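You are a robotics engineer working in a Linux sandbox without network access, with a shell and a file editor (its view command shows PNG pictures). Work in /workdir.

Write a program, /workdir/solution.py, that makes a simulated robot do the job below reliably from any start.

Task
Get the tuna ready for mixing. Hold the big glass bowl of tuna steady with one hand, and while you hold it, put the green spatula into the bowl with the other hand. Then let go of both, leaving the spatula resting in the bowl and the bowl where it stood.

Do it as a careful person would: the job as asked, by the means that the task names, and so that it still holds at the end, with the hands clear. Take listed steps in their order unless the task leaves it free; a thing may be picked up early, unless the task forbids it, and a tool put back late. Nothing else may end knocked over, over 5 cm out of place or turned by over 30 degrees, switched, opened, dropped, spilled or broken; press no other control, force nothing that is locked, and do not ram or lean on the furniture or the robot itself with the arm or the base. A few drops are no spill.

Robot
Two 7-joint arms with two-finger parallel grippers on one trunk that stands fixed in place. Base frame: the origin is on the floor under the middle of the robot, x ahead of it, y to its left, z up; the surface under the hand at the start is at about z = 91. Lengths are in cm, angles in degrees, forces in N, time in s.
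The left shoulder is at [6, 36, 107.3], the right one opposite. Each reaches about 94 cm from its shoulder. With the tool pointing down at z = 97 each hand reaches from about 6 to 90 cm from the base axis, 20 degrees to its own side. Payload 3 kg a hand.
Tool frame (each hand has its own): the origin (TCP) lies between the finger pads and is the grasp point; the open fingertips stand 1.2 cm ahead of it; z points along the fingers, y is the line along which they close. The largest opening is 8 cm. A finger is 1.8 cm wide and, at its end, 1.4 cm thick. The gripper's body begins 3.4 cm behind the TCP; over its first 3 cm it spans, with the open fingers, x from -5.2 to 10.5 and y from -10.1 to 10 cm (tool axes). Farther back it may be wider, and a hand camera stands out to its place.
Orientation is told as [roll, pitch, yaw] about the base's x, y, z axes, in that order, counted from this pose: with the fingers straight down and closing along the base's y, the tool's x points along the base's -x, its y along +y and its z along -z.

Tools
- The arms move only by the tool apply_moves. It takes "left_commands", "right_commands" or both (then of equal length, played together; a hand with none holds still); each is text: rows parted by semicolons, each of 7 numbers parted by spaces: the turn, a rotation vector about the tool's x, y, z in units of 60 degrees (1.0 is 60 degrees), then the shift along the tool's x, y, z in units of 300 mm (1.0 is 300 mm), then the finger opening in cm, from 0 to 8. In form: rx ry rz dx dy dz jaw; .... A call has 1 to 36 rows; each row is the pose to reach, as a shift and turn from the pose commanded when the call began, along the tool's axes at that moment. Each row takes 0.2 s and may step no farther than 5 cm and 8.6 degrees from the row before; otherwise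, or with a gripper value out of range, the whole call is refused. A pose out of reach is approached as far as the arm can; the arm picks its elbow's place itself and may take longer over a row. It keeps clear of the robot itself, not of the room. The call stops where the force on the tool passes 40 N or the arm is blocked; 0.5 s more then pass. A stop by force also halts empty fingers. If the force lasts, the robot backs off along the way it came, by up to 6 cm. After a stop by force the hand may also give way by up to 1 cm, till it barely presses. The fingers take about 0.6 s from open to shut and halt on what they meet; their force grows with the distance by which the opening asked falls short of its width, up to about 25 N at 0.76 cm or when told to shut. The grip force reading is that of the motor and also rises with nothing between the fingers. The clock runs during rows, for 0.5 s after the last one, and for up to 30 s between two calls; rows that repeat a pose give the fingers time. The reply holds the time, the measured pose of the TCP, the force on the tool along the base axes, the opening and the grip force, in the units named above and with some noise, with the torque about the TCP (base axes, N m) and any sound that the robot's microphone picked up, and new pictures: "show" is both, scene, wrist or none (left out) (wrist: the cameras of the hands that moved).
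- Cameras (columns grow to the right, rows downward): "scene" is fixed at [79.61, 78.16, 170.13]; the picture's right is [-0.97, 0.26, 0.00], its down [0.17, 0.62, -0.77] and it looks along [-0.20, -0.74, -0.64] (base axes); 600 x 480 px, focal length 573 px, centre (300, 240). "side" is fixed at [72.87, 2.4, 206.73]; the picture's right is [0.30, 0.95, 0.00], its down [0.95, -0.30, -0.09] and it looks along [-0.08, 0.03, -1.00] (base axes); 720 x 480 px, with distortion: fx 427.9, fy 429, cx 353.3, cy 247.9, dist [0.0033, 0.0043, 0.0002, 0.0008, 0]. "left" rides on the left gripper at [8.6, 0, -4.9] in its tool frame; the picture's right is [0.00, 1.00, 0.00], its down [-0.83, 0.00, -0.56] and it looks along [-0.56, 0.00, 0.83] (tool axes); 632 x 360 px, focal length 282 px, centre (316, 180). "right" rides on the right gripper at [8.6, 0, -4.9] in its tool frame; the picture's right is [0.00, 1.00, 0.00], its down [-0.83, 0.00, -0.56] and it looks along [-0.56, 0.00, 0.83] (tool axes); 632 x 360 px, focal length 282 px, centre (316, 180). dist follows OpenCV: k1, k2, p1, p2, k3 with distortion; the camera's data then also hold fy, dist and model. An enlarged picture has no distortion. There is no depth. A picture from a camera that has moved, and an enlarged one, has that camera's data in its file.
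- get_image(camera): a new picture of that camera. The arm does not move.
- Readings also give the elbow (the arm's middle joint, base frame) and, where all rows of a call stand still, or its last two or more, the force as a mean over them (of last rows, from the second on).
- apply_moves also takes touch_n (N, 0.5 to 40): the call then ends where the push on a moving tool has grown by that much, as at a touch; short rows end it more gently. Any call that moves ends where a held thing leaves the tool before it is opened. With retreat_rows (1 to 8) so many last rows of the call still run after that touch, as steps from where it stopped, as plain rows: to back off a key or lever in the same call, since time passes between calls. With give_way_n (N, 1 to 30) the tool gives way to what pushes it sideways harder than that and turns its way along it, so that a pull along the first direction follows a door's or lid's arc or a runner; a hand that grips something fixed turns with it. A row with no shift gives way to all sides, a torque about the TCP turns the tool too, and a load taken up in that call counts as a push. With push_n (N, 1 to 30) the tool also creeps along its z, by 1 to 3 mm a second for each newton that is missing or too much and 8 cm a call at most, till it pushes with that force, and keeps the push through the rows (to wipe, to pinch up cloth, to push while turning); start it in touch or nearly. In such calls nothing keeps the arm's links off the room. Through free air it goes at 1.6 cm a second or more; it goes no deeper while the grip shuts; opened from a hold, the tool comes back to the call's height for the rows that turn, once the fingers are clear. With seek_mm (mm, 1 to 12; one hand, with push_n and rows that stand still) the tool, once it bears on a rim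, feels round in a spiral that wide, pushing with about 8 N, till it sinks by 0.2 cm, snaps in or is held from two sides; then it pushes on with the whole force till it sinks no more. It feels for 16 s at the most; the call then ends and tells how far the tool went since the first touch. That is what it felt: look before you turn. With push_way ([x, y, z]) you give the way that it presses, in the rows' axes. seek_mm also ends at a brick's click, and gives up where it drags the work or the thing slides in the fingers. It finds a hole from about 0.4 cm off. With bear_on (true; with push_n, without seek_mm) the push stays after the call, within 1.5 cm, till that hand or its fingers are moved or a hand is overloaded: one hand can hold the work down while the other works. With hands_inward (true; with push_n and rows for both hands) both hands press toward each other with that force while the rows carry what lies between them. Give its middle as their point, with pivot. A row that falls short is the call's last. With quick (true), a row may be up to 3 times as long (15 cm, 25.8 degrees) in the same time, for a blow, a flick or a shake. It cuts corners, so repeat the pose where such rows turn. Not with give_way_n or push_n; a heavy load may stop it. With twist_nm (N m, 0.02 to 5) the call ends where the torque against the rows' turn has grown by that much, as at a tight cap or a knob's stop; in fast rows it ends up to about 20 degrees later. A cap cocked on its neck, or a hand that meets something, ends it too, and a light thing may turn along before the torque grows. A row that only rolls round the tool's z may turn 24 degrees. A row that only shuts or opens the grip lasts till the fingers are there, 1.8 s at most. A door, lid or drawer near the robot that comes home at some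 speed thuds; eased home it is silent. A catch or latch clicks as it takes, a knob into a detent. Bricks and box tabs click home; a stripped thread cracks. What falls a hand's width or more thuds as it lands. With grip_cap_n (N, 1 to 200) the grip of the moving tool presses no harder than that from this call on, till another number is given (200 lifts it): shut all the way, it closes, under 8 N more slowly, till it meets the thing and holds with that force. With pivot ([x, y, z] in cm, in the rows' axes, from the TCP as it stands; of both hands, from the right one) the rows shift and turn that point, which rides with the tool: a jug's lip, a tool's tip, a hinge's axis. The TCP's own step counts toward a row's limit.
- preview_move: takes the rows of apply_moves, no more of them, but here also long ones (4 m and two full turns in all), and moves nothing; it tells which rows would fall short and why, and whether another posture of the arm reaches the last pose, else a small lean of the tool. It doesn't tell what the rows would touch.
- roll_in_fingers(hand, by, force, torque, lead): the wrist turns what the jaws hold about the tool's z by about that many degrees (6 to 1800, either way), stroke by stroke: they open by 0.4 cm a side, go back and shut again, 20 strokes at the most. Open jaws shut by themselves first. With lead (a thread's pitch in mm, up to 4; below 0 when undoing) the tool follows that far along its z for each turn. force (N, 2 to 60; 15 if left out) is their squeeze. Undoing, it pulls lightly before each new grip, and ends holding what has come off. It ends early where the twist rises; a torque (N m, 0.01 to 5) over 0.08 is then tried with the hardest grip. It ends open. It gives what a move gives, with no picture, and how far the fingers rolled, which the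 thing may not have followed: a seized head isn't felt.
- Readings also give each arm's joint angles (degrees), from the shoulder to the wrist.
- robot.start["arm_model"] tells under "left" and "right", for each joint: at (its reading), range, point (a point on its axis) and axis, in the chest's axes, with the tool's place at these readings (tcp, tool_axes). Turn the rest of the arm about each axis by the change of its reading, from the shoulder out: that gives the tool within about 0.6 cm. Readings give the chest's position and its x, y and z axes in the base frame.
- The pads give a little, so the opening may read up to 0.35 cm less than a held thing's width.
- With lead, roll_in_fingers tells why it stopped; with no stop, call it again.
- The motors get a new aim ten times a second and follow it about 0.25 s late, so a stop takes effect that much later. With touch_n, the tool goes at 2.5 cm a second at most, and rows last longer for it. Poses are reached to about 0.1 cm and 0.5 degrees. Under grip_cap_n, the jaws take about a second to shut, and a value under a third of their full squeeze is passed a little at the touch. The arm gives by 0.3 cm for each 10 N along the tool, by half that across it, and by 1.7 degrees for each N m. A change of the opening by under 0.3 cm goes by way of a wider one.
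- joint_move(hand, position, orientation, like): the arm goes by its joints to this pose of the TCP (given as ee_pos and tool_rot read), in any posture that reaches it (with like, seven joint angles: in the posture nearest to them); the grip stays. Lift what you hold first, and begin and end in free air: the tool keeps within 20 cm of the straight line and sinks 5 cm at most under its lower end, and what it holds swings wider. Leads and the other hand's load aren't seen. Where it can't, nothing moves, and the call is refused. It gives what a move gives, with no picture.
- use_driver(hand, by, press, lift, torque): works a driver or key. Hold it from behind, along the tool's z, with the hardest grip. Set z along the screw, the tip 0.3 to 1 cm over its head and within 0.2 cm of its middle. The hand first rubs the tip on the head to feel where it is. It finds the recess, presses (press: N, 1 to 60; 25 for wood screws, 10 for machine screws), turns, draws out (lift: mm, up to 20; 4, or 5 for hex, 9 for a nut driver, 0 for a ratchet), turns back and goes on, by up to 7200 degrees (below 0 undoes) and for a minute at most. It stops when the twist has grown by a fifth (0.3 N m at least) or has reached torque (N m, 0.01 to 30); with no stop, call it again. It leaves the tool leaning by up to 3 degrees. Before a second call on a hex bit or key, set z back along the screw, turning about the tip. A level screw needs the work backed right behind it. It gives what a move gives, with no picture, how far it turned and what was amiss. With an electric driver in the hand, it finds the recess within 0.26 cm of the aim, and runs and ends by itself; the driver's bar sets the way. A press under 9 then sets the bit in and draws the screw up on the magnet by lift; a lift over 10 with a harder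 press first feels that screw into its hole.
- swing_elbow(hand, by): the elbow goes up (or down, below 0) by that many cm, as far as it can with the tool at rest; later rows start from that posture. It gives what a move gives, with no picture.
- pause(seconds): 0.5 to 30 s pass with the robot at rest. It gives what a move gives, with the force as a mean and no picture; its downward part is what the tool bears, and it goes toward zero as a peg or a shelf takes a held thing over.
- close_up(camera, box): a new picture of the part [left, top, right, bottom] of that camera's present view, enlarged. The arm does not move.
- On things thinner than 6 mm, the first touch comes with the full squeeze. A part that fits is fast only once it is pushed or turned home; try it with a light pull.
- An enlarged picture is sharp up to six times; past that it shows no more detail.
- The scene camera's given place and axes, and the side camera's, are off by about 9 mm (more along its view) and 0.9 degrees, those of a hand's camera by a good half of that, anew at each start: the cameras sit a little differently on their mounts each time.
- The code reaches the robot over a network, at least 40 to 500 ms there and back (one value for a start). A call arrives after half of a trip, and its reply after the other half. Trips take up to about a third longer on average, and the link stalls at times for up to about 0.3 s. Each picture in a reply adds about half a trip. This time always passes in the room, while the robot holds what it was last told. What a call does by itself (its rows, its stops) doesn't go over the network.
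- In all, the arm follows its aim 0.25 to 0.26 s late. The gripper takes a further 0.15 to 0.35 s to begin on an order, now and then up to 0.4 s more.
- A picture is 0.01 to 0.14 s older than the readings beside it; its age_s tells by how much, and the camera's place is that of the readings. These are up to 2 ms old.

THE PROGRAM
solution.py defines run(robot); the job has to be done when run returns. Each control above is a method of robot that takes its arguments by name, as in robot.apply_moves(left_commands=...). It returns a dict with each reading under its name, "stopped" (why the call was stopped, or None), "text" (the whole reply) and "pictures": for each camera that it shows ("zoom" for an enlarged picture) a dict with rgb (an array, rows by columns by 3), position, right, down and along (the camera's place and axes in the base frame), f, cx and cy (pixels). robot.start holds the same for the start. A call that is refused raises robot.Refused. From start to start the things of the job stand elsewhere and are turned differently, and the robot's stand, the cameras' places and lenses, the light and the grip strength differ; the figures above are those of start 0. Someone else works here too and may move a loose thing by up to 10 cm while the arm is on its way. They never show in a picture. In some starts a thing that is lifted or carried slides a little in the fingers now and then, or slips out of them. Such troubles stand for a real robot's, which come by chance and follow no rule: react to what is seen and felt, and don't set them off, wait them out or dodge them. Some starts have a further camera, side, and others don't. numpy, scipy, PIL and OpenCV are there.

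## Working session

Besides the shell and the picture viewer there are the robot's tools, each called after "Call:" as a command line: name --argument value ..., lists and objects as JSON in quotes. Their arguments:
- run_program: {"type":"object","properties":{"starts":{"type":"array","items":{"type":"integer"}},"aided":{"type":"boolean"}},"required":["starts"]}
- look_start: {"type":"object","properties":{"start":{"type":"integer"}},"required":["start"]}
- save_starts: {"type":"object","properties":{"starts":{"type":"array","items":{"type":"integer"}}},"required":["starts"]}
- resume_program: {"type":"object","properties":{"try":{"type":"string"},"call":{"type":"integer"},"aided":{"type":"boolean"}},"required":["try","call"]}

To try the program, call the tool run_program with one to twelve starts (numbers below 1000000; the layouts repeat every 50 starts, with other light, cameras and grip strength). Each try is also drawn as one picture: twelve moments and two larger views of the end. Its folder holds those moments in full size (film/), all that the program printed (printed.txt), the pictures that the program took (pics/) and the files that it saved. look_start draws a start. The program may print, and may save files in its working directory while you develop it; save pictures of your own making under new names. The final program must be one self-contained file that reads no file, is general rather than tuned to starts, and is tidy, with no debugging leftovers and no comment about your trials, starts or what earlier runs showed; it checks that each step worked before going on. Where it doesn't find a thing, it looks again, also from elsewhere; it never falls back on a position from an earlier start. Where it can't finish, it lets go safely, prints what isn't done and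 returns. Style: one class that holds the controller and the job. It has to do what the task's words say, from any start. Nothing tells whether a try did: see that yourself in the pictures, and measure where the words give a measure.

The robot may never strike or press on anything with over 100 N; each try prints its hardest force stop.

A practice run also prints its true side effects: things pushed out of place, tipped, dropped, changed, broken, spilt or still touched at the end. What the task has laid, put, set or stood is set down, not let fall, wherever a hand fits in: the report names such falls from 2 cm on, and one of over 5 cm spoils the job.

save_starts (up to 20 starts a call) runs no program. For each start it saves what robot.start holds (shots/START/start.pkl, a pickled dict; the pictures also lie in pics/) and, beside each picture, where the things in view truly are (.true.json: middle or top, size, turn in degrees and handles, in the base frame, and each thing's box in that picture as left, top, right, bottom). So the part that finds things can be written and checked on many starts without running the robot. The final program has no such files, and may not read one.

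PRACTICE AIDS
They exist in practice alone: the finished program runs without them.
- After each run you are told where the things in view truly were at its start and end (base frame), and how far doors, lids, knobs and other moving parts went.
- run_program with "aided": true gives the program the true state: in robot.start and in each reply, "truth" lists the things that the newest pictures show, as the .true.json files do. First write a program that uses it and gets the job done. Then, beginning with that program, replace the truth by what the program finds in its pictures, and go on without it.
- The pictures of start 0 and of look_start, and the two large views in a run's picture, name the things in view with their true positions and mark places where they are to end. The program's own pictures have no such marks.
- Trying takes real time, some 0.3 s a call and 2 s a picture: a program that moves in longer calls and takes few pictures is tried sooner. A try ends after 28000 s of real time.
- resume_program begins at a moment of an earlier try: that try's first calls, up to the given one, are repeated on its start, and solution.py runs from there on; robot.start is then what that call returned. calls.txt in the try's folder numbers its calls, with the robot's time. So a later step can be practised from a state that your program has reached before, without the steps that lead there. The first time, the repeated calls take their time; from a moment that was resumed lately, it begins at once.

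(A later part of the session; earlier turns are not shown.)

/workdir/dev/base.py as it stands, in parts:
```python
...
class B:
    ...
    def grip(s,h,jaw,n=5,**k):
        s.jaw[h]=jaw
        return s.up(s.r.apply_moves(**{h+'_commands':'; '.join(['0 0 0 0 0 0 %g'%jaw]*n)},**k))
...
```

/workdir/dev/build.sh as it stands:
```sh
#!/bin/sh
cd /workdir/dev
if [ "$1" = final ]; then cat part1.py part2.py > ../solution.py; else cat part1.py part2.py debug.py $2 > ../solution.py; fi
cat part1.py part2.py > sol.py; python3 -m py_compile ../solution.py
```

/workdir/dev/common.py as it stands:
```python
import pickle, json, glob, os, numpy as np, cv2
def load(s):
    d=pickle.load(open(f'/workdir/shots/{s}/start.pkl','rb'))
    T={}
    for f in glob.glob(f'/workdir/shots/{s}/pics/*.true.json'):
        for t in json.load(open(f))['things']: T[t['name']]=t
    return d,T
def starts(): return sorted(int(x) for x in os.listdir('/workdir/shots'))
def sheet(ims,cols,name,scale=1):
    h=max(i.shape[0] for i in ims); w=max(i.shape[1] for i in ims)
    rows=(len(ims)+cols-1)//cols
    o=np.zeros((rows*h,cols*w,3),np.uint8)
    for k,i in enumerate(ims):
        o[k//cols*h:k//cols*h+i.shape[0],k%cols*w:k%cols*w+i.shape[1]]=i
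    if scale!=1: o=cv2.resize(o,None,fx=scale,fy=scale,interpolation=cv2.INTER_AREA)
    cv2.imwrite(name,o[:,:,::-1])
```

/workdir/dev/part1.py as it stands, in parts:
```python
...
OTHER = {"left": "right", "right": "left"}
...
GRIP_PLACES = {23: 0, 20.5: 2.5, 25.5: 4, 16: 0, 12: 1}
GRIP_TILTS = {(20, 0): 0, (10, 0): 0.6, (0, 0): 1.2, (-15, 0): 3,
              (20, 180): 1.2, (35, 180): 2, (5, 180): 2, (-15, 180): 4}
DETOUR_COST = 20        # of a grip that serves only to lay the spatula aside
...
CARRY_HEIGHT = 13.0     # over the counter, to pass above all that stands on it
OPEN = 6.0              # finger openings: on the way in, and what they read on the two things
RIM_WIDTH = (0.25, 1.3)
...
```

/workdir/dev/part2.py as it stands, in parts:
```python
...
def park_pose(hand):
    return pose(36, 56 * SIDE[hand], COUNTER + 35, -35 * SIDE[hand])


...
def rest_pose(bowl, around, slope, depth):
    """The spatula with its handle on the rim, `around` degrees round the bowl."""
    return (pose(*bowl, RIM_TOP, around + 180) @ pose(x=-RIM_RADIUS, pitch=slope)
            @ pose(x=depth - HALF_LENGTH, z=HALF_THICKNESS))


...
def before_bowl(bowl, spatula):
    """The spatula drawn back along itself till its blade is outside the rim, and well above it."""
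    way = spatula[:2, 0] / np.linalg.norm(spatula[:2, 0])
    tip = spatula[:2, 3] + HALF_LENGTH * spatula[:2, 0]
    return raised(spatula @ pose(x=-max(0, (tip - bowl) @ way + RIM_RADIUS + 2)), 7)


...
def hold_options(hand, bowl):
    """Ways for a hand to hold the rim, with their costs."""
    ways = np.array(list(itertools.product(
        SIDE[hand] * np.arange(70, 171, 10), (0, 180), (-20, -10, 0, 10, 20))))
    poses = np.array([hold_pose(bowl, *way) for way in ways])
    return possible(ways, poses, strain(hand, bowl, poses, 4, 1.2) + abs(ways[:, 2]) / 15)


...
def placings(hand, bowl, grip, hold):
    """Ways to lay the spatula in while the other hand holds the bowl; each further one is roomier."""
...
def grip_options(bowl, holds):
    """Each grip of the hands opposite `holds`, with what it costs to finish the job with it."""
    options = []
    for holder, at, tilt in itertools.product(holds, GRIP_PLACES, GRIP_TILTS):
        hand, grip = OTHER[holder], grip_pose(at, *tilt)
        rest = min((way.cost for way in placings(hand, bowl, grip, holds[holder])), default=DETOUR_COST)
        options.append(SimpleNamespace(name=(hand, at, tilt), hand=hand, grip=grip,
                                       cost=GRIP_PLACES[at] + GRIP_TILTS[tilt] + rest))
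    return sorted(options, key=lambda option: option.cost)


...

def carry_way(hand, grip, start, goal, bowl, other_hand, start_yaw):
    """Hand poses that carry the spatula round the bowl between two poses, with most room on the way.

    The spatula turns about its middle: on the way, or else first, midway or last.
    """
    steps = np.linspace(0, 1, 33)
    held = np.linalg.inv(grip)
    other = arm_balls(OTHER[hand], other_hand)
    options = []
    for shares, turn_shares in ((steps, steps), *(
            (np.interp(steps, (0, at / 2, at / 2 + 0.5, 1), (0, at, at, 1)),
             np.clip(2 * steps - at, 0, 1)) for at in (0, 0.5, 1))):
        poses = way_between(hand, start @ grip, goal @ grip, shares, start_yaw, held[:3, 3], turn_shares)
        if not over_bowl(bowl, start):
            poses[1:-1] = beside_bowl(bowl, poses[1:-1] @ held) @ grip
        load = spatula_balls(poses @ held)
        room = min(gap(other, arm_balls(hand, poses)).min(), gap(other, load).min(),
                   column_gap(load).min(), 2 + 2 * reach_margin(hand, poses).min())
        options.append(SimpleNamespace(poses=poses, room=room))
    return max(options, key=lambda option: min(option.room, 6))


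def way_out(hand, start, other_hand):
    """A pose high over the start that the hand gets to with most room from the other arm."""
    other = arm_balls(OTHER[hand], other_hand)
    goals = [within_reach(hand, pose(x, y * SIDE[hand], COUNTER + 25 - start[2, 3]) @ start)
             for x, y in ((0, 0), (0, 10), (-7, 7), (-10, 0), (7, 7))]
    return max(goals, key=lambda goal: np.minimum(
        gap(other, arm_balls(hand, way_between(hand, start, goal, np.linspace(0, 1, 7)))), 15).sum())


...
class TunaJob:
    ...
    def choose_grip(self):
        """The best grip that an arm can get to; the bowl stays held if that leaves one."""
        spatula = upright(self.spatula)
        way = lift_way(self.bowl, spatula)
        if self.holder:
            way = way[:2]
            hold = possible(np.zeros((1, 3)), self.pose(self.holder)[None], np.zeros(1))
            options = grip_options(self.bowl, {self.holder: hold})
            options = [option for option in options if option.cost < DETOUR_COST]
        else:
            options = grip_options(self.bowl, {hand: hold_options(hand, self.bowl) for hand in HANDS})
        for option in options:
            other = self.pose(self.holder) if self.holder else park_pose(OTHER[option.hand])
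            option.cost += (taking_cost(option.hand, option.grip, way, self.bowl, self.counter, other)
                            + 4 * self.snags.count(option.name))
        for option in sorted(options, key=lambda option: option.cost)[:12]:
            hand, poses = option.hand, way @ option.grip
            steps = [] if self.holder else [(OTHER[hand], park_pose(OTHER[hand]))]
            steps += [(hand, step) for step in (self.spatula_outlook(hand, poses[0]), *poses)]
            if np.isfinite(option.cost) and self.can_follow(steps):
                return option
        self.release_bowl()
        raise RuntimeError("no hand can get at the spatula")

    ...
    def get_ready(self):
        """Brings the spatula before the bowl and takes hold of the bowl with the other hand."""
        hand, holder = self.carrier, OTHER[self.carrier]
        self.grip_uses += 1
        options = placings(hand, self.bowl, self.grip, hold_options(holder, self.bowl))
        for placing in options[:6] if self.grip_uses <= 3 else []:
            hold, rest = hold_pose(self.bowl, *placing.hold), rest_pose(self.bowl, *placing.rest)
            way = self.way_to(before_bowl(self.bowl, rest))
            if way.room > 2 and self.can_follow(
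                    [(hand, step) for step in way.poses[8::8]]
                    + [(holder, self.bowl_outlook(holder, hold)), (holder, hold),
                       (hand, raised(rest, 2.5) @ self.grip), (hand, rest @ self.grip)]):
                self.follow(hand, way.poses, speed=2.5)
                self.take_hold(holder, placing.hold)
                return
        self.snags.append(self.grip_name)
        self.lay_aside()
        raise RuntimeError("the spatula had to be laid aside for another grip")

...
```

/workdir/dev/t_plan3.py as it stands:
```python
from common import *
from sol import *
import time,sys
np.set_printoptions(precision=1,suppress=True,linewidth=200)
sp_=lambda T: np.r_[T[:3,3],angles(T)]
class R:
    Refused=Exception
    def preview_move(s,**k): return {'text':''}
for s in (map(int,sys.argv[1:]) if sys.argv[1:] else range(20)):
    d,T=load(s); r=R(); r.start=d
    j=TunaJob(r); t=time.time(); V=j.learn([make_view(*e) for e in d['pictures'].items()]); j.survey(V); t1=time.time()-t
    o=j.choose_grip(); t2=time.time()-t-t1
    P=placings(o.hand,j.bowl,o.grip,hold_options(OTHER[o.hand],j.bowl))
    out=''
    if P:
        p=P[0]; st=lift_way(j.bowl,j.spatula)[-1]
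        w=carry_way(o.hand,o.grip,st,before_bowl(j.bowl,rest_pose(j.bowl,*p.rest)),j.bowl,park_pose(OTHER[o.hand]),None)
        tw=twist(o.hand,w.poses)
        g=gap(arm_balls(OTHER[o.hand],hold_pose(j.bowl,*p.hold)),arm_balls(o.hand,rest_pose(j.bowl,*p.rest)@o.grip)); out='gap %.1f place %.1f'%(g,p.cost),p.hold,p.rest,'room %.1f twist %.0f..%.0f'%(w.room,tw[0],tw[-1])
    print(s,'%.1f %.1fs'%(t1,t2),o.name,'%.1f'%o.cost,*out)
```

View /workdir/runs/012_start6/film.png

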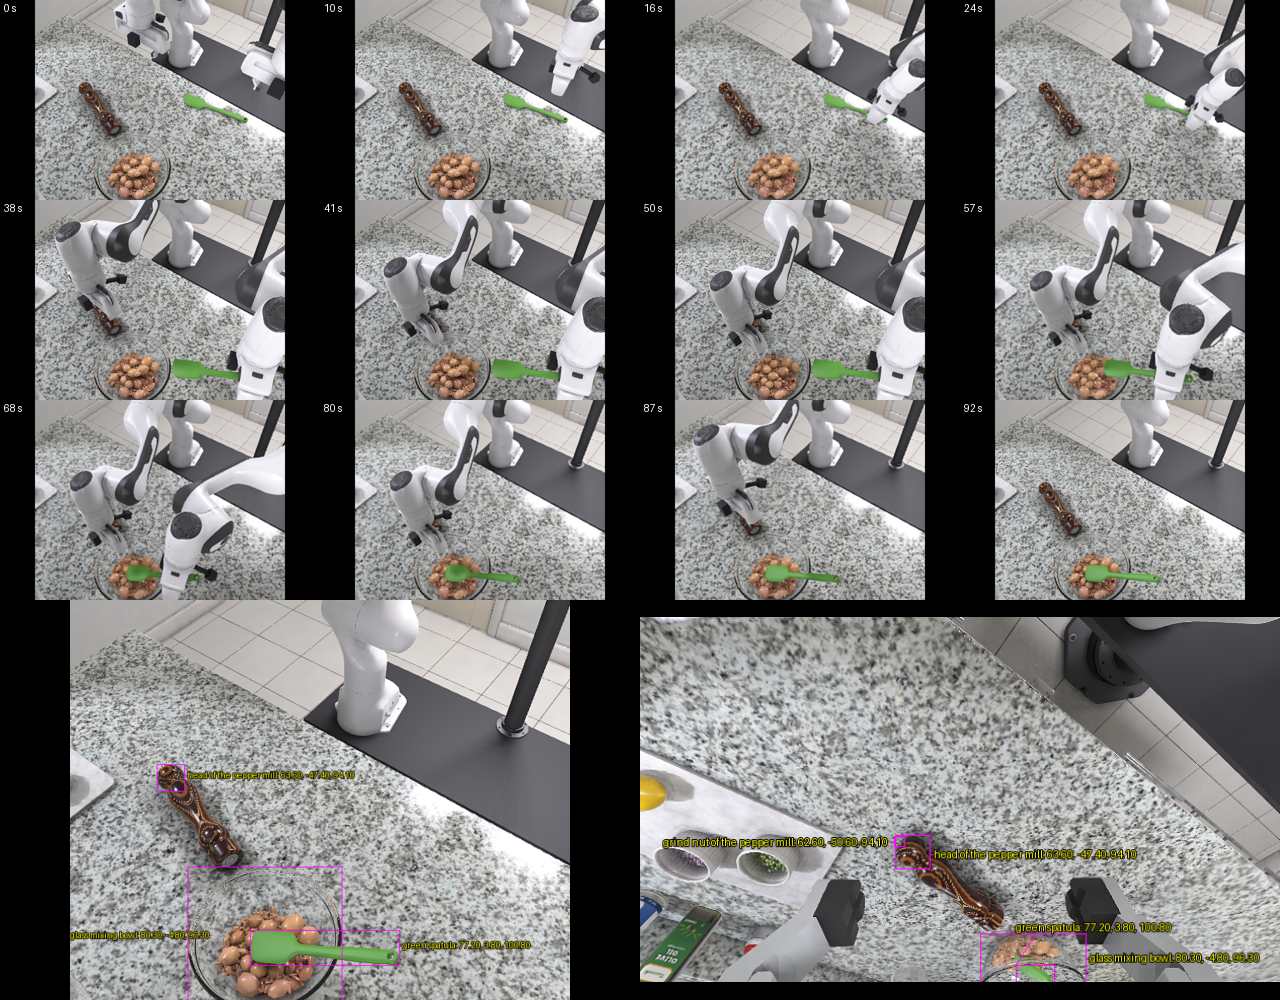

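Call:
run_program --starts '[0,2,4,5,7,9,10,11]' --aided true

```text
start 0: the program ran to its end; ended at 106 s after 65 calls; force stops 0; side effects: none; picture: runs/013_start0/film.png
truly, at the start (base frame, cm): glass mixing bowl middle [85.8, -8.1, 96.3], turned -58.0 degrees; green spatula middle [50.7, 21.4, 91.5], turned 63.0 degrees; pepper mill middle [77.8, -38.8, 94.1], turned -17.0 degrees
truly, at the end (base frame, cm): glass mixing bowl middle [85.8, -8.2, 96.3], turned -59.0 degrees; green spatula middle [82.3, -14.0, 99.8], turned 61.0 degrees
truly, parts that move: top base unit drawer slides from 0 (shut) to 475 (open) mm: 0 at the start, 0 to 0 on the way, 0 at the end; head of the pepper mill turns from 0 (shut) to 360 (open) degrees: 0 at the start, 0 to 0 on the way, 0 at the end; grind nut of the pepper mill turns from 0 (shut) to 270 (open) degrees: 135 at the start, 135 to 135 on the way, 135 at the end
Done: the spatula rests in the bowl and both hands are clear.

start 2: the program ran to its end; ended at 91 s after 67 calls; force stops 0; side effects: none; picture: runs/013_start2/film.png
truly, at the start (base frame, cm): glass mixing bowl middle [74.3, 3.4, 96.3], turned 11.0 degrees; green spatula middle [38.2, 19.9, 91.5], turned 101.0 degrees; mayonnaise spoon middle [70.0, 42.0, 91.9], turned -82.0 degrees; pepper mill middle [67.8, -33.8, 94.1], turned -17.0 degrees; tub of fresh mayonnaise middle [82.0, 35.0, 95.1], turned -90.0 degrees
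truly, at the end (base frame, cm): glass mixing bowl middle [74.3, 3.4, 96.3], turned 11.0 degrees; green spatula middle [74.6, -3.5, 99.7], turned 89.0 degrees; grind nut of the pepper mill middle [62.6, -50.6, 94.1], turned to 135.0 degrees (shut 0.0, open 270.0); head of the pepper mill middle [63.6, -47.4, 94.1], turned to 0.0 degrees (shut 0.0, open 360.0)
truly, parts that move: head of the pepper mill turns from 0 (shut) to 360 (open) degrees: 0 at the start, 0 to 0 on the way, 0 at the end; grind nut of the pepper mill turns from 0 (shut) to 270 (open) degrees: 135 at the start, 135 to 135 on the way, 135 at the end
Done: the spatula rests in the bowl and both hands are clear.

start 4: the program ran to its end; ended at 111 s after 66 calls; force stops 0; side effects: none; picture: runs/013_start4/film.png
truly, at the start (base frame, cm): glass mixing bowl middle [63.7, -8.1, 96.3], turned 85.0 degrees; green spatula middle [43.0, 25.4, 91.5], turned -166.0 degrees; mayonnaise spoon middle [70.0, 37.0, 91.9], turned -82.0 degrees
truly, at the end (base frame, cm): glass mixing bowl middle [63.6, -8.3, 96.3], turned 86.0 degrees; green spatula middle [57.4, -5.0, 100.1], turned -30.0 degrees; grind nut of the pepper mill middle [62.6, -55.6, 94.1], turned to 135.0 degrees (shut 0.0, open 270.0); head of the pepper mill middle [63.6, -52.4, 94.1], turned to 0.0 degrees (shut 0.0, open 360.0)
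truly, parts that move: grind nut of the pepper mill turns from 0 (shut) to 270 (open) degrees: 135 at the start, 135 to 135 on the way, 135 at the end; head of the pepper mill turns from 0 (shut) to 360 (open) degrees: 0 at the start, 0 to 0 on the way, 0 at the end
Done: the spatula rests in the bowl and both hands are clear.

start 5: the program ran to its end; ended at 172 s after 114 calls; force stops 0; side effects: none; picture: runs/013_start5/film.png
truly, at the start (base frame, cm): glass mixing bowl middle [78.7, -2.8, 96.3], turned -157.0 degrees; green spatula middle [47.8, 3.5, 91.5], turned 67.0 degrees; mayonnaise spoon middle [75.0, 42.0, 91.9], turned -82.0 degrees
truly, at the end (base frame, cm): glass mixing bowl middle [78.7, -2.9, 96.3], turned -157.0 degrees; green spatula middle [77.7, -9.5, 99.8], turned 80.0 degrees
truly, parts that move: base unit drawer slides from 0 (shut) to 475 (open) mm: 0 at the start, 0 to 0 on the way, 0 at the end; head of the pepper mill turns from 0 (shut) to 360 (open) degrees: 0 at the start, 0 to 0 on the way, 0 at the end; grind nut of the pepper mill turns from 0 (shut) to 270 (open) degrees: 135 at the start, 135 to 135 on the way, 135 at the end
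Looking again: the spatula has slipped out of the fingers
Looking again: the spatula has slipped out of the fingers
Done: the spatula rests in the bowl and both hands are clear.

start 7: the program ran to its end; ended at 162 s after 100 calls; force stops 0; side effects: none; picture: runs/013_start7/film.png
truly, at the start (base frame, cm): glass mixing bowl middle [84.8, -7.7, 96.3], turned 94.0 degrees; green spatula middle [55.9, -11.8, 91.5], turned -157.0 degrees; pepper mill middle [72.8, -43.8, 94.1], turned -17.0 degrees; head of the pepper mill middle [68.6, -57.4, 94.1], turned to 0.0 degrees (shut 0.0, open 360.0); grind nut of the pepper mill middle [67.6, -60.6, 94.1], turned to 135.0 degrees (shut 0.0, open 270.0)
truly, at the end (base frame, cm): glass mixing bowl middle [84.8, -7.7, 96.3], turned 93.0 degrees; green spatula middle [81.3, -13.9, 99.9], turned 60.0 degrees
truly, parts that move: head of the pepper mill turns from 0 (shut) to 360 (open) degrees: 0 at the start, 0 to 0 on the way, 0 at the end; grind nut of the pepper mill turns from 0 (shut) to 270 (open) degrees: 135 at the start, 135 to 135 on the way, 135 at the end; base unit drawer slides from 0 (shut) to 475 (open) mm: 0 at the start, 0 to 0 on the way, 0 at the end
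Looking again: the spatula had to be laid aside for another grip
Done: the spatula rests in the bowl and both hands are clear.

start 9: the program ran to its end; ended at 89 s after 64 calls; force stops 0; side effects: none; picture: runs/013_start9/film.png
truly, at the start (base frame, cm): glass mixing bowl middle [86.3, -7.6, 96.3], turned 124.0 degrees; green spatula middle [45.0, 0.0, 91.5], turned 80.0 degrees; pepper mill middle [72.8, -38.8, 94.1], turned -17.0 degrees; mayonnaise spoon middle [75.0, 37.0, 91.9], turned -82.0 degrees; head of the pepper mill middle [68.6, -52.4, 94.1], turned to 0.0 degrees (shut 0.0, open 360.0)
truly, at the end (base frame, cm): glass mixing bowl middle [86.4, -7.7, 96.3], turned 124.0 degrees; green spatula middle [83.3, -13.3, 99.7], turned 59.0 degrees; grind nut of the pepper mill middle [67.6, -55.6, 94.1], turned to 135.0 degrees (shut 0.0, open 270.0)
truly, parts that move: head of the pepper mill turns from 0 (shut) to 360 (open) degrees: 0 at the start, 0 to 0 on the way, 0 at the end; grind nut of the pepper mill turns from 0 (shut) to 270 (open) degrees: 135 at the start, 135 to 135 on the way, 135 at the end
Done: the spatula rests in the bowl and both hands are clear.

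start 10: the program ran to its end; ended at 91 s after 64 calls; force stops 0; side effects: none; picture: runs/013_start10/film.png
truly, at the start (base frame, cm): glass mixing bowl middle [76.5, -7.0, 96.3], turned 75.0 degrees; green spatula middle [35.3, -3.2, 91.5], turned 96.0 degrees; pepper mill middle [67.8, -43.8, 94.1], turned -17.0 degrees
truly, at the end (base frame, cm): glass mixing bowl middle [76.5, -7.0, 96.3], turned 76.0 degrees; green spatula middle [76.8, -13.5, 99.9], turned 88.0 degrees; grind nut of the pepper mill middle [62.6, -60.6, 94.1], turned to 135.0 degrees (shut 0.0, open 270.0); head of the pepper mill middle [63.6, -57.4, 94.1], turned to 0.0 degrees (shut 0.0, open 360.0)
truly, parts that move: base unit drawer slides from 0 (shut) to 475 (open) mm: 0 at the start, 0 to 0 on the way, 0 at the end; head of the pepper mill turns from 0 (shut) to 360 (open) degrees: 0 at the start, 0 to 0 on the way, 0 at the end; grind nut of the pepper mill turns from 0 (shut) to 270 (open) degrees: 135 at the start, 135 to 135 on the way, 135 at the end
Done: the spatula rests in the bowl and both hands are clear.

start 11: the program ran to its end; ended at 96 s after 65 calls; force stops 0; side effects: none; picture: runs/013_start11/film.png
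truly, at the start (base frame, cm): glass mixing bowl middle [82.7, 2.2, 96.3], turned 25.0 degrees; green spatula middle [37.9, 24.1, 91.5], turned -58.0 degrees; mayonnaise spoon middle [70.0, 42.0, 91.9], turned -82.0 degrees; tub of fresh mayonnaise middle [82.0, 35.0, 95.1], turned -90.0 degrees
truly, at the end (base frame, cm): glass mixing bowl middle [82.7, 2.2, 96.3], turned 26.0 degrees; green spatula middle [76.8, -1.3, 100.0], turned 29.0 degrees; grind nut of the pepper mill middle [62.6, -50.6, 94.1], turned to 135.0 degrees (shut 0.0, open 270.0); head of the pepper mill middle [63.6, -47.4, 94.1], turned to 0.0 degrees (shut 0.0, open 360.0)
truly, parts that move: top base unit drawer slides from 0 (shut) to 475 (open) mm: 0 at the start, 0 to 0 on the way, 0 at the end; base unit drawer slides from 0 (shut) to 475 (open) mm: 0 at the start, 0 to 0 on the way, 0 at the end; head of the pepper mill turns from 0 (shut) to 360 (open) degrees: 0 at the start, 0 to 0 on the way, 0 at the end; grind nut of the pepper mill turns from 0 (shut) to 270 (open) degrees: 135 at the start, 135 to 135 on the way, 135 at the end
Done: the spatula rests in the bowl and both hands are clear.
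```

```bash
cd /workdir/runs && grep -v "\] bowl\|\] spat" 013_start5/log.txt | cut -c1-230; echo; grep -v "\] bowl\|\] spat" 013_start7/log.txt | cut -c1-230 | head -16; for s in 0 2 4 9 10 11; do echo == $s; grep "grip \|jaws 0 [lr]" 013_start$s/log.txt | sed 's/spat \[[^]]*\]//; s/F \[.*//' | cut -c1-150; done
```

```text
[0 0s] survey bowl [78.44 -3.06] ([78.7, -2.8, 96.3], -157.0, 0) spat [47.24  3.63 91.55 66.65  0.    0.  ] ([47.8, 3.5, 91.5], 67.0, 0)
[1 0s] option ('right', 23, (20, 0)) 0.0
[15 24s] jaws 0 right [ 44.15  -4.89  92.48  66.7  -20.     0.  ] w 2.17 20.5 F [0.2, -0.4, -0.4] M [0.0, 0.0, 0.05] [28.9, 0.5, 12.1, 148.2, 33.1, 15.6, -56.5]
Looking again: the spatula has slipped out of the fingers
[26 38s] survey bowl [78.63 -3.06] ([78.7, -2.8, 96.3], -157.0, 0) spat [45.79  1.28 91.55 57.38  0.    0.  ] ([46.0, 1.5, 91.5], 58.0, 0)
[27 38s] option ('right', 23, (20, 0)) 0.0
[40 61s] jaws 0 right [ 41.03  -6.47  92.57  57.5  -20.1    0.1 ] w 2.2 21.0 F [-0.1, 0.1, 0.0] M [0.02, -0.03, -0.02] [29.5, -4.6, 14.1, 155.4, 32.0, 11.2, -44.3]
   call 43 t 65.5 ['stopped in row 8 (right hand): the held thing left the tool; the commanded pose is now the measured one']
Looking again: the spatula has slipped out of the fingers
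[51 76s] survey bowl [78.63 -3.06] ([78.7, -2.8, 96.3], -157.0, 0) spat [45.27  0.16 91.55 58.07  0.    0.  ] ([45.4, 0.4, 91.5], 58.0, 0)
[52 76s] option ('right', 23, (20, 0)) 0.0
[65 100s] jaws 0 right [ 40.6   -7.56  92.59  57.8  -20.1    0.3 ] w 2.19 20.7 F [0.9, -1.5, -0.4] M [-0.03, 0.03, -0.01] [33.0, -6.1, 10.0, 157.0, 33.8, 11.5, -47.0]
[85 127s] jaws 0 left [  76.63    9.01  101.03 -169.6     0.     14.3 ] w 0.6 21.1 F [1.3, 1.6, 0.0] M [-0.21, 0.12, 0.27] [28.9, 38.4, -14.9, 74.6, 24.6, 63.1, -162.4]
[97 144s] before jaws 0 {'force': 3, 'rows': 10} right [ 76.17 -17.57 105.58  79.9  -11.9    0.4 ] w 2.2 21.0 F [-0.4, 0.0, 0.3] M [-0.09, -0.01, 0.01]
[99 147s]    true ([77.6, -9.6, 100.2], 80.0, 27)
[100 149s] before jaws 5.0 {} right [ 76.27 -17.62 104.81  79.8  -11.9    0.6 ] w 2.27 3.3 F [0.5, -0.2, -0.1] M [0.01, -0.02, -0.06]
[102 151s]    true ([77.7, -9.5, 99.8], 80.0, 25)
[107 162s]    true ([77.7, -9.5, 99.8], 80.0, 25)
[114 170s] survey bowl [78.63 -3.  ] ([78.7, -2.9, 96.3], -157.0, 0) spat [77.51 -9.49 99.72 79.17 23.61 -3.69] ([77.7, -9.5, 99.8], 80.0, 25)
Done: the spatula rests in the bowl and both hands are clear.
cpu 21.1

[0 0s] survey bowl [84.38 -7.75] ([84.8, -7.7, 96.3], 94.0, 0) spat [  55.56  -11.76   91.55 -156.52    0.      0.  ] ([55.9, -11.8, 91.5], -157.0, 0)
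[1 0s] option ('left', 20.5, (20, 180)) 8.1
[15 25s] jaws 0 left [61.85 -9.08 92.59 23.2  20.2   0.2 ] w 2.05 36.1 F [-0.1, 0.4, 0.5] M [-0.03, -0.01, -0.03] [25.3, 47.5, 14.2, 69.1, 6.9, 75.1, 56.7]
[19 29s] lay aside
Looking again: the spatula had to be laid aside for another grip
[35 53s] survey bowl [84.69 -7.62] ([84.8, -7.7, 96.3], 94.0, 0) spat [  51.92  -11.79   91.55 -149.45    0.      0.  ] ([52.1, -12.0, 91.5], -150.0, 0)
[36 53s] option ('right', 23, (20, 0)) 0.2
[50 80s] jaws 0 right [  59.81   -7.45   92.61 -149.9   -19.8    -0.3 ] w 2.14 35.9 F [-0.8, 0.0, 0.3] M [0.0, 0.0, 0.0] [42.4, 32.2, -17.2, 93.5, 8.2, 75.6, -187.4]
[71 114s] jaws 0 left [  77.06    1.43  101.04 -139.6    -0.2    14.2 ] w 0.48 22.1 F [1.3, 1.0, 0.3] M [-0.34, 0.0, 0.27] [30.3, 41.7, -8.1, 69.8, 13.7, 56.6, -121.1]
[83 132s] before jaws 0 {'force': 3, 'rows': 10} right [ 77.48 -20.69 105.63  59.2   -6.7    2.4 ] w 2.14 36.3 F [0.7, -0.2, -0.4] M [-0.05, 0.02, 0.02]
[85 135s]    true ([81.2, -14.0, 100.4], 61.0, 27)
[86 138s] before jaws 5.0 {} right [ 77.5  -20.66 104.82  59.2   -6.6    2.4 ] w 2.21 3.9 F [-1.0, -0.6, -0.1] M [-0.02, 0.01, 0.02]
[88 140s]    true ([81.3, -13.9, 99.9], 61.0, 25)
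[93 151s]    true ([81.3, -13.9, 99.9], 61.0, 25)
[100 160s] survey bowl [84.69 -7.75] ([84.8, -7.7, 96.3], 93.0, 0) spat [ 80.88 -14.37 100.27  60.03  24.55  -3.24] ([81.3, -13.9, 99.9], 60.0, 26)
Done: the spatula rests in the bowl and both hands are clear.
== 0
[15 26s] jaws 0 right [ 46.29  13.29  92.47  62.4  -20.    -0.2 ] w 2.2 24.6 
[17 27s] grip [ -8.81  -0.11   0.94   0.24 -20.75   0.25]  ([50.7, 21.4, 93.4], 62.0, 1) agreed 1.00
[19 30s] grip [ -8.83  -0.1    0.95   0.21 -20.97   0.7 ]  ([50.6, 21.5, 103.9], 62.0, 1) agreed 1.00
[36 58s] jaws 0 left [  76.52   -0.47  101.09 -129.5    -0.2    14.3 ] w 0.55 19.3 
[40 58s] grip [ -8.84   0.03   0.95   0.02 -24.32   0.75]  ([73.0, -30.4, 113.6], 60.0, 23) agreed 1.00
[47 72s] grip [ -9.     0.02   1.01   0.07 -25.55   0.57]  ([82.4, -13.8, 102.5], 60.0, 21) agreed 0.99
== 2
[15 22s] jaws 0 right [ 40.18  10.74  92.6  100.7  -19.9   -0.2 ] w 2.18 33.6 
[17 23s] grip [ -8.98   0.18   1.18  -1.07 -20.84  -0.03]  ([38.2, 19.8, 93.5], 102.0, 1) agreed 1.00
[19 26s] grip [ -8.98   0.19   1.22  -1.03 -22.66   0.22]  ([38.4, 19.9, 103.7], 102.0, 2) agreed 1.00
[37 50s] jaws 0 left [ 76.46  15.2  101.02 169.2    0.1   14.3 ] w 0.47 20.6 
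[41 50s] grip [ -9.15   0.12   1.29  -1.11 -26.1    0.73]  ([73.9, -22.2, 113.6], 90.0, 23) agreed 0.98
[48 62s] grip [ -9.34   0.05   1.37  -2.06 -27.67   2.18]  ([74.2, -3.2, 102.5], 90.0, 21) agreed 1.00
== 4
[15 27s] jaws 0 left [51.75 27.38 92.54 13.7  34.8   0.  ] w 2.16 42.6 
[17 28s] grip [  -8.97   -0.09    1.02 -179.55   33.54    0.01]  ([43.1, 25.5, 93.4], -167.0, 1) agreed 1.00
[19 31s] grip [  -8.94   -0.09    1.03 -179.46   33.59    0.02]  ([43.0, 25.4, 104.0], -167.0, 0) agreed 1.00
[36 62s] jaws 0 right [ 67.71 -19.49 101.05  19.1    0.1   14.3 ] w 0.5 20.2 
[40 62s] grip [  -9.08   -0.18    1.14 -179.13   36.53   -0.04]  ([40.6, 5.0, 113.9], -30.0, 23) agreed 0.84
[47 75s] grip [  -9.24   -0.16    1.16 -179.71   36.95   -0.57]  ([57.8, -5.1, 103.0], -29.0, 20) agreed 0.99
== 9
[15 22s] jaws 0 right [ 43.61  -9.02  92.58  80.4  -19.6   -0.1 ] w 2.13 35.9 
[17 23s] grip [ -8.79   0.04   0.97  -0.6  -20.36   0.22]  ([45.0, -0.1, 93.4], 81.0, 1) agreed 1.00
[19 25s] grip [ -8.78   0.04   1.01  -0.8  -20.47   0.47]  ([45.1, 0.1, 104.0], 81.0, 0) agreed 1.00
[35 48s] jaws 0 left [  77.27    0.13  101.   -130.3     0.2    14.3 ] w 0.57 21.4 
[39 48s] grip [ -8.87   0.11   1.03  -1.02 -20.79   0.83]  ([73.2, -29.5, 114.2], 60.0, 20) agreed 0.99
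[46 60s] grip [ -9.02   0.01   1.06  -0.99 -20.04   1.26]  ([83.2, -13.3, 102.7], 60.0, 20) agreed 1.00
== 10
[15 23s] jaws 0 right [ 36.54 -12.39  92.56  94.9  -20.     0.3 ] w 2.2 27.0 
[17 24s] grip [ -8.85   0.22   1.11  -2.   -20.75   0.49]  ([35.3, -3.3, 93.5], 97.0, 1) agreed 1.00
[19 26s] grip [ -8.89   0.23   1.15  -2.36 -20.69   0.58]  ([35.3, -3.3, 103.9], 97.0, 1) agreed 1.00
[35 50s] jaws 0 left [  74.45    4.78  101.   -170.3     0.3    14.1 ] w 0.5 18.1 
[39 50s] grip [ -9.04   0.12   1.17  -2.62 -20.98   0.64]  ([76.5, -32.3, 114.3], 91.0, 20) agreed 0.98
[46 62s] grip [ -9.06   0.13   1.17  -2.6  -20.88  -0.32]  ([76.5, -13.4, 102.8], 90.0, 20) agreed 0.98
== 11
[15 24s] jaws 0 right [ 33.01  31.9   92.38 122.8    5.1    0.  ] w 2.11 43.6 
[17 25s] grip [  -9.04   -0.03    0.89 -179.84    4.43   -0.  ]  ([37.9, 24.2, 93.4], -58.0, 1) agreed 1.00
[19 28s] grip [  -9.     -0.04    0.9  -179.87    4.07   -0.03]  ([37.9, 24.1, 104.0], -57.0, 1) agreed 1.00
[35 52s] jaws 0 left [  78.51   13.47  101.07 -160.6     0.2    14.  ] w 0.5 21.5 
[39 52s] grip [  -9.55    0.03    1.03 -179.82    6.04    0.09]  ([59.1, -11.1, 112.4], 30.0, 14) agreed 1.00
[46 65s] grip [  -9.16    0.04    1.04 -179.78    5.53   -0.25]  ([76.5, -1.3, 103.3], 30.0, 16) agreed 1.00
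```

```bash
cd /workdir/runs && grep "\] grip" 013_start5/log.txt | cut -c1-200; sed -n '14,20p;40,45p' 013_start5/calls.txt | tr '\n' ';'; echo; grep -h "\] grip" 011_start5/log.txt 011_start0/log.txt | cut -c1-200; ls 013_start5/film
```

```text
[17 25s] grip [ -8.24  -0.04   0.73   0.13 -21.05   0.29] spat [47.37  2.61 93.55 66.47  1.15 -0.27] ([47.8, 3.5, 93.5], 66.0, 1) agreed 1.00
[42 62s] grip [ -8.43  -0.03   0.86  -0.33 -20.91   0.05] spat [45.56  0.58 93.52 57.85  1.01  0.05] ([46.0, 1.4, 93.4], 58.0, 1) agreed 1.00
[67 101s] grip [ -8.37  -0.03   0.95  -0.45 -20.97   0.38] spat [44.89 -0.54 93.6  58.23  0.87 -0.07] ([45.3, 0.2, 93.5], 59.0, 0) agreed 1.00
[69 103s] grip [ -8.34  -0.04   0.93  -0.38 -21.19   0.54] spat [ 45.02  -0.38 103.9   58.09   1.1   -0.22] ([45.5, 0.5, 103.8], 59.0, 1) agreed 1.00
[89 127s] grip [ -8.46  -0.12   0.91  -0.82 -22.34   0.56] spat [ 73.91 -28.49 114.1   80.05  21.04  -0.29] ([74.2, -27.8, 113.7], 80.0, 21) agreed 0.96
[96 140s] grip [ -7.53  -0.05   1.03  -0.02 -31.72   0.71] spat [ 77.43 -11.62 102.03  79.13  29.42  -0.35] ([77.7, -10.0, 101.0], 80.0, 30) agreed 0.96
14 21.1 s get_image;15 23.8 s apply_moves;16 24.9 s apply_moves;17 25.1 s get_image;18 27.6 s apply_moves;19 29.9 s apply_moves;20 31.8 s apply_moves;40 61.4 s apply_moves;41 62.5 s apply_moves;42 62.6 s get_image;43 65.5 s apply_moves;44 67.8 s apply_moves;45 69.7 s apply_moves;
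[16 25s] grip [ -8.91  -0.04   0.91  -0.6  -20.     0.1 ] spat [47.54  3.26 93.44 67.4   0.1   0.  ] ([47.8, 3.5, 92.9], 67.0, 3) agreed 1.00
[16 27s] grip [ -9.01   0.04   0.92  -0.35 -19.7   -0.1 ] spat [50.63 21.38 93.57 62.45  0.1   0.  ] ([50.7, 21.4, 93.3], 62.0, 2) agreed 1.00
00_0s.png
01_16s.png
02_30s.png
03_47s.png
04_53s.png
05_76s.png
06_86s.png
07_99s.png
08_118s.png
09_135s.png
10_159s.png
11_172s.png
```

View /workdir/runs/013_start5/film.png

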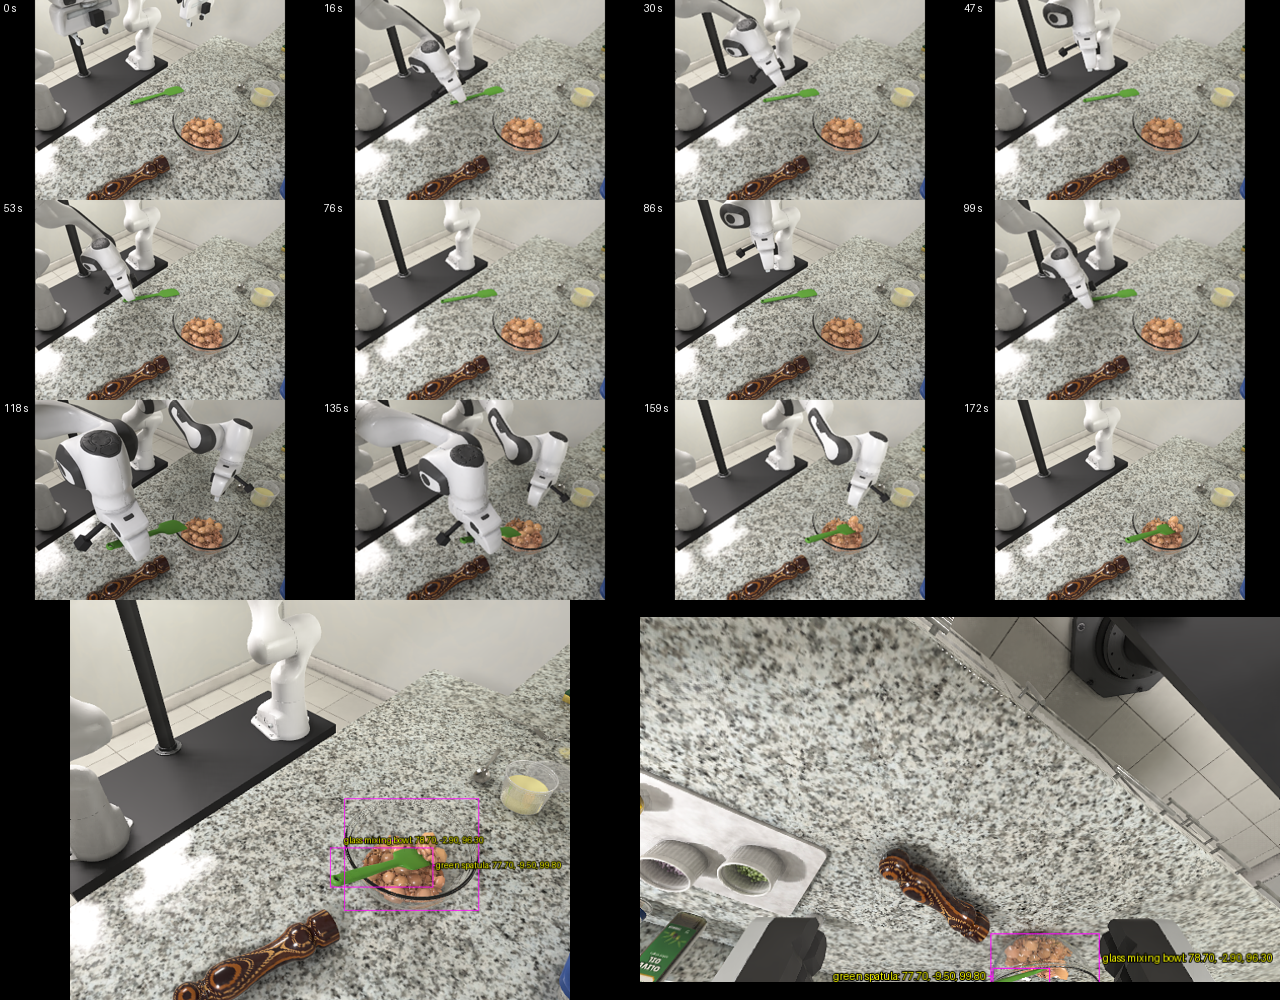

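```bash
cd /workdir/dev && python3 - <<'EOF'
s=open('part2.py').read()
s=s.replace('''def way_out(hand, start, other_hand):''','''def can_carry(hand, grip, start, bowl):
    """Whether the lifted spatula can be brought before the bowl and laid in with this grip."""
    waiting = (before_bowl(bowl, rest_pose(bowl, *placing.rest))
               for placing in placings(hand, bowl, grip, hold_options(OTHER[hand], bowl)))
    return any(carry_way(hand, grip, start, goal, bowl, park_pose(OTHER[hand])).room > CARRY_ROOM
               for goal in waiting)


def way_out(hand, start, other_hand):''')
s=s.replace("def carry_way(hand, grip, start, goal, bowl, other_hand, start_yaw):","def carry_way(hand, grip, start, goal, bowl, other_hand, start_yaw=None):")
s=s.replace("way.room > 2 and","way.room > CARRY_ROOM and")
old=s[s.index("        for option in sorted(options, key=lambda option: option.cost)[:12]:"):s.index("            hand, poses = option.hand, way @ option.grip")]
new='''        options = sorted(options, key=lambda option: option.cost)[:12]
        for option in options:
            if not self.holder and option.direct and not can_carry(option.hand, option.grip, way[2], self.bowl):
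                option.cost += DETOUR_COST
        for option in sorted(options, key=lambda option: option.cost):
'''
s=s.replace(old,new)
s=s.replace('''            options = grip_options(self.bowl, {self.holder: hold})
            options = [option for option in options if option.cost < DETOUR_COST]
''','''            options = [option for option in grip_options(self.bowl, {self.holder: hold}) if option.direct]
''')
s=s.replace('''        rest = min((way.cost for way in placings(hand, bowl, grip, holds[holder])), default=DETOUR_COST)
        options.append(SimpleNamespace(name=(hand, at, tilt), hand=hand, grip=grip,
                                       cost=GRIP_PLACES[at] + GRIP_TILTS[tilt] + rest))''','''        costs = [way.cost for way in placings(hand, bowl, grip, holds[holder])]
        options.append(SimpleNamespace(
            name=(hand, at, tilt), hand=hand, grip=grip, direct=bool(costs),
            cost=GRIP_PLACES[at] + GRIP_TILTS[tilt] + min(costs, default=DETOUR_COST)))''')
open('part2.py','w').write(s)
s=open('part1.py').read()
s=s.replace('''OPEN = 6.0 ''','''CARRY_ROOM = 2.0        # least room round hand and spatula on the way
OPEN = 6.0 ''')
open('part1.py','w').write(s)
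EOF
./build.sh dev; python3 t_plan3.py 1 7 11 14 19
```

```text
1 1.5 0.4s ('left', 23, (35, 180)) 5.3 gap 5.5 place 3.3 [-130  180    0] [150.   12.   19.5] room 22.1 twist 19..-133
7 1.7 1.2s ('left', 23, (5, 180)) 8.1 gap 4.0 place 6.1 [-110    0    0] [150.    8.   19.5] room 8.1 twist 106..-136
11 1.5 1.3s ('right', 23, (5, 180)) 6.9 gap 3.6 place 4.9 [110   0   0] [-150.    12.    19.5] room 8.1 twist 9..141
14 1.5 1.2s ('left', 23, (20, 0)) 4.8 gap 9.1 place 0.8 [-120  180    0] [140.   16.   19.5] room 17.4 twist -121..25
19 1.5 0.7s ('right', 23, (20, 0)) 2.9 gap 7.8 place 2.9 [130   0  10] [-140.    12.    19.5] room 10.8 twist -1..-17
```

Call:
run_program --starts '[7,12,13,14,15,16,17,18]' --aided true

```text
start 7: the program ran to its end; ended at 111 s after 66 calls; force stops 0; side effects: none; picture: runs/014_start7/film.png
truly, at the start (base frame, cm): glass mixing bowl middle [84.8, -7.7, 96.3], turned 94.0 degrees; green spatula middle [55.9, -11.8, 91.5], turned -157.0 degrees; pepper mill middle [72.8, -43.8, 94.1], turned -17.0 degrees; head of the pepper mill middle [68.6, -57.4, 94.1], turned to 0.0 degrees (shut 0.0, open 360.0); grind nut of the pepper mill middle [67.6, -60.6, 94.1], turned to 135.0 degrees (shut 0.0, open 270.0)
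truly, at the end (base frame, cm): glass mixing bowl middle [84.8, -7.7, 96.3], turned 93.0 degrees; green spatula middle [78.9, -4.4, 100.0], turned -31.0 degrees
truly, parts that move: head of the pepper mill turns from 0 (shut) to 360 (open) degrees: 0 at the start, 0 to 0 on the way, 0 at the end; grind nut of the pepper mill turns from 0 (shut) to 270 (open) degrees: 135 at the start, 135 to 135 on the way, 135 at the end
Done: the spatula rests in the bowl and both hands are clear.

start 12: the program ran to its end; ended at 115 s after 64 calls; force stops 0; side effects: none; picture: runs/014_start12/film.png
truly, at the start (base frame, cm): glass mixing bowl middle [84.0, -0.1, 96.3], turned -50.0 degrees; green spatula middle [49.8, 19.7, 91.5], turned 131.0 degrees; mayonnaise spoon middle [75.0, 37.0, 91.9], turned -82.0 degrees; pepper mill middle [72.8, -38.8, 94.1], turned -17.0 degrees
truly, at the end (base frame, cm): glass mixing bowl middle [83.9, -0.1, 96.3], turned -51.0 degrees; green spatula middle [80.7, -6.1, 99.8], turned 59.0 degrees; grind nut of the pepper mill middle [67.6, -55.6, 94.1], turned to 135.0 degrees (shut 0.0, open 270.0)
truly, parts that move: base unit drawer slides from 0 (shut) to 475 (open) mm: 0 at the start, 0 to 0 on the way, 0 at the end; top base unit drawer slides from 0 (shut) to 475 (open) mm: 0 at the start, 0 to 0 on the way, 0 at the end; second base unit drawer slides from 0 (shut) to 475 (open) mm: 0 at the start, 0 to 0 on the way, 0 at the end; head of the pepper mill turns from 0 (shut) to 360 (open) degrees: 0 at the start, 0 to 0 on the way, 0 at the end; grind nut of the pepper mill turns from 0 (shut) to 270 (open) degrees: 135 at the start, 135 to 135 on the way, 135 at the end
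Done: the spatula rests in the bowl and both hands are clear.

start 13: the program ran to its end; ended at 101 s after 65 calls; force stops 0; side effects: none; picture: runs/014_start13/film.png
truly, at the start (base frame, cm): glass mixing bowl middle [76.4, -4.7, 96.3], turned -98.0 degrees; green spatula middle [46.6, 16.1, 91.5], turned 62.0 degrees; pepper mill middle [77.8, -43.8, 94.1], turned -17.0 degrees
truly, at the end (base frame, cm): glass mixing bowl middle [76.4, -4.7, 96.3], turned -98.0 degrees; green spatula middle [76.5, -11.1, 99.6], turned 91.0 degrees
truly, parts that move: top base unit drawer slides from 0 (shut) to 475 (open) mm: 0 at the start, 0 to 0 on the way, 0 at the end; base unit drawer slides from 0 (shut) to 475 (open) mm: 0 at the start, 0 to 0 on the way, 0 at the end; head of the pepper mill turns from 0 (shut) to 360 (open) degrees: 0 at the start, 0 to 0 on the way, 0 at the end; grind nut of the pepper mill turns from 0 (shut) to 270 (open) degrees: 135 at the start, 135 to 135 on the way, 135 at the end
Done: the spatula rests in the bowl and both hands are clear.

start 14: the program ran to its end; ended at 98 s after 65 calls; force stops 0; side effects: none; picture: runs/014_start14/film.png
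truly, at the start (base frame, cm): glass mixing bowl middle [85.5, -5.9, 96.3], turned 31.0 degrees; green spatula middle [59.2, 35.3, 91.5], turned -164.0 degrees; pepper mill middle [77.8, -38.8, 94.1], turned -17.0 degrees; head of the pepper mill middle [73.6, -52.4, 94.1], turned to 0.0 degrees (shut 0.0, open 360.0)
truly, at the end (base frame, cm): glass mixing bowl middle [85.5, -5.9, 96.3], turned 31.0 degrees; green spatula middle [79.8, -2.8, 99.8], turned -30.0 degrees
truly, parts that move: head of the pepper mill turns from 0 (shut) to 360 (open) degrees: 0 at the start, 0 to 0 on the way, 0 at the end; kitchen scale tare button slides from 0 (shut) to 2 (open) mm: -0 at the start, -0 to -0 on the way, -0 at the end; grind nut of the pepper mill turns from 0 (shut) to 270 (open) degrees: 135 at the start, 135 to 135 on the way, 135 at the end
Done: the spatula rests in the bowl and both hands are clear.

start 15: the program ran to its end; ended at 108 s after 65 calls; force stops 0; side effects: none; picture: runs/014_start15/film.png
truly, at the start (base frame, cm): glass mixing bowl middle [86.5, 2.3, 96.3], turned -29.0 degrees; green spatula middle [51.5, 12.2, 91.5], turned -166.0 degrees; pepper mill middle [72.8, -38.8, 94.1], turned -17.0 degrees; mayonnaise spoon middle [75.0, 37.0, 91.9], turned -82.0 degrees
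truly, at the end (base frame, cm): glass mixing bowl middle [86.7, 2.3, 96.3], turned -30.0 degrees; green spatula middle [82.3, 7.7, 100.0], turned -50.0 degrees; grind nut of the pepper mill middle [67.6, -55.6, 94.1], turned to 135.0 degrees (shut 0.0, open 270.0)
truly, parts that move: grind nut of the pepper mill turns from 0 (shut) to 270 (open) degrees: 135 at the start, 135 to 135 on the way, 135 at the end; kitchen scale tare button slides from 0 (shut) to 2 (open) mm: -0 at the start, -0 to -0 on the way, -0 at the end
Done: the spatula rests in the bowl and both hands are clear.

start 16: the program ran to its end; ended at 100 s after 66 calls; force stops 0; side effects: none; picture: runs/014_start16/film.png
truly, at the start (base frame, cm): glass mixing bowl middle [80.1, -2.4, 96.3], turned 146.0 degrees; green spatula middle [52.6, 35.3, 91.5], turned 134.0 degrees
truly, at the end (base frame, cm): glass mixing bowl middle [80.1, -2.4, 96.3], turned 147.0 degrees; green spatula middle [75.8, 0.2, 99.2], turned -30.0 degrees; grind nut of the pepper mill middle [67.6, -55.6, 94.1], turned to 135.0 degrees (shut 0.0, open 270.0)
truly, parts that move: grind nut of the pepper mill turns from 0 (shut) to 270 (open) degrees: 135 at the start, 135 to 135 on the way, 135 at the end; head of the pepper mill turns from 0 (shut) to 360 (open) degrees: 0 at the start, 0 to 0 on the way, 0 at the end
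Done: the spatula rests in the bowl and both hands are clear.

start 17: the program ran to its end; ended at 90 s after 66 calls; force stops 0; side effects: none; picture: runs/014_start17/film.png
truly, at the start (base frame, cm): glass mixing bowl middle [89.6, -14.8, 96.3], turned 104.0 degrees; green spatula middle [50.6, -1.1, 91.5], turned 24.0 degrees; pepper mill middle [72.8, -43.8, 94.1], turned -17.0 degrees; head of the pepper mill middle [68.6, -57.4, 94.1], turned to 0.0 degrees (shut 0.0, open 360.0); grind nut of the pepper mill middle [67.6, -60.6, 94.1], turned to 135.0 degrees (shut 0.0, open 270.0)
truly, at the end (base frame, cm): glass mixing bowl middle [89.7, -14.8, 96.3], turned 104.0 degrees; green spatula middle [83.9, -11.4, 99.9], turned -31.0 degrees
truly, parts that move: head of the pepper mill turns from 0 (shut) to 360 (open) degrees: 0 at the start, 0 to 0 on the way, 0 at the end; grind nut of the pepper mill turns from 0 (shut) to 270 (open) degrees: 135 at the start, 135 to 135 on the way, 135 at the end
Done: the spatula rests in the bowl and both hands are clear.

start 18: the program ran to its end; ended at 110 s after 64 calls; force stops 0; side effects: none; picture: runs/014_start18/film.png
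truly, at the start (base frame, cm): glass mixing bowl middle [79.9, 1.7, 96.3], turned 115.0 degrees; green spatula middle [52.2, 8.9, 91.5], turned -116.0 degrees; pepper mill middle [72.8, -38.8, 94.1], turned -17.0 degrees; mayonnaise spoon middle [75.0, 37.0, 91.9], turned -82.0 degrees; head of the pepper mill middle [68.6, -52.4, 94.1], turned to 0.0 degrees (shut 0.0, open 360.0)
truly, at the end (base frame, cm): glass mixing bowl middle [79.9, 1.7, 96.3], turned 116.0 degrees; green spatula middle [78.8, 8.1, 99.6], turned -79.0 degrees
truly, parts that move: head of the pepper mill turns from 0 (shut) to 360 (open) degrees: 0 at the start, 0 to 0 on the way, 0 at the end; kitchen scale tare button slides from 0 (shut) to 2 (open) mm: -0 at the start, -0 to -0 on the way, -0 at the end
Done: the spatula rests in the bowl and both hands are clear.
```

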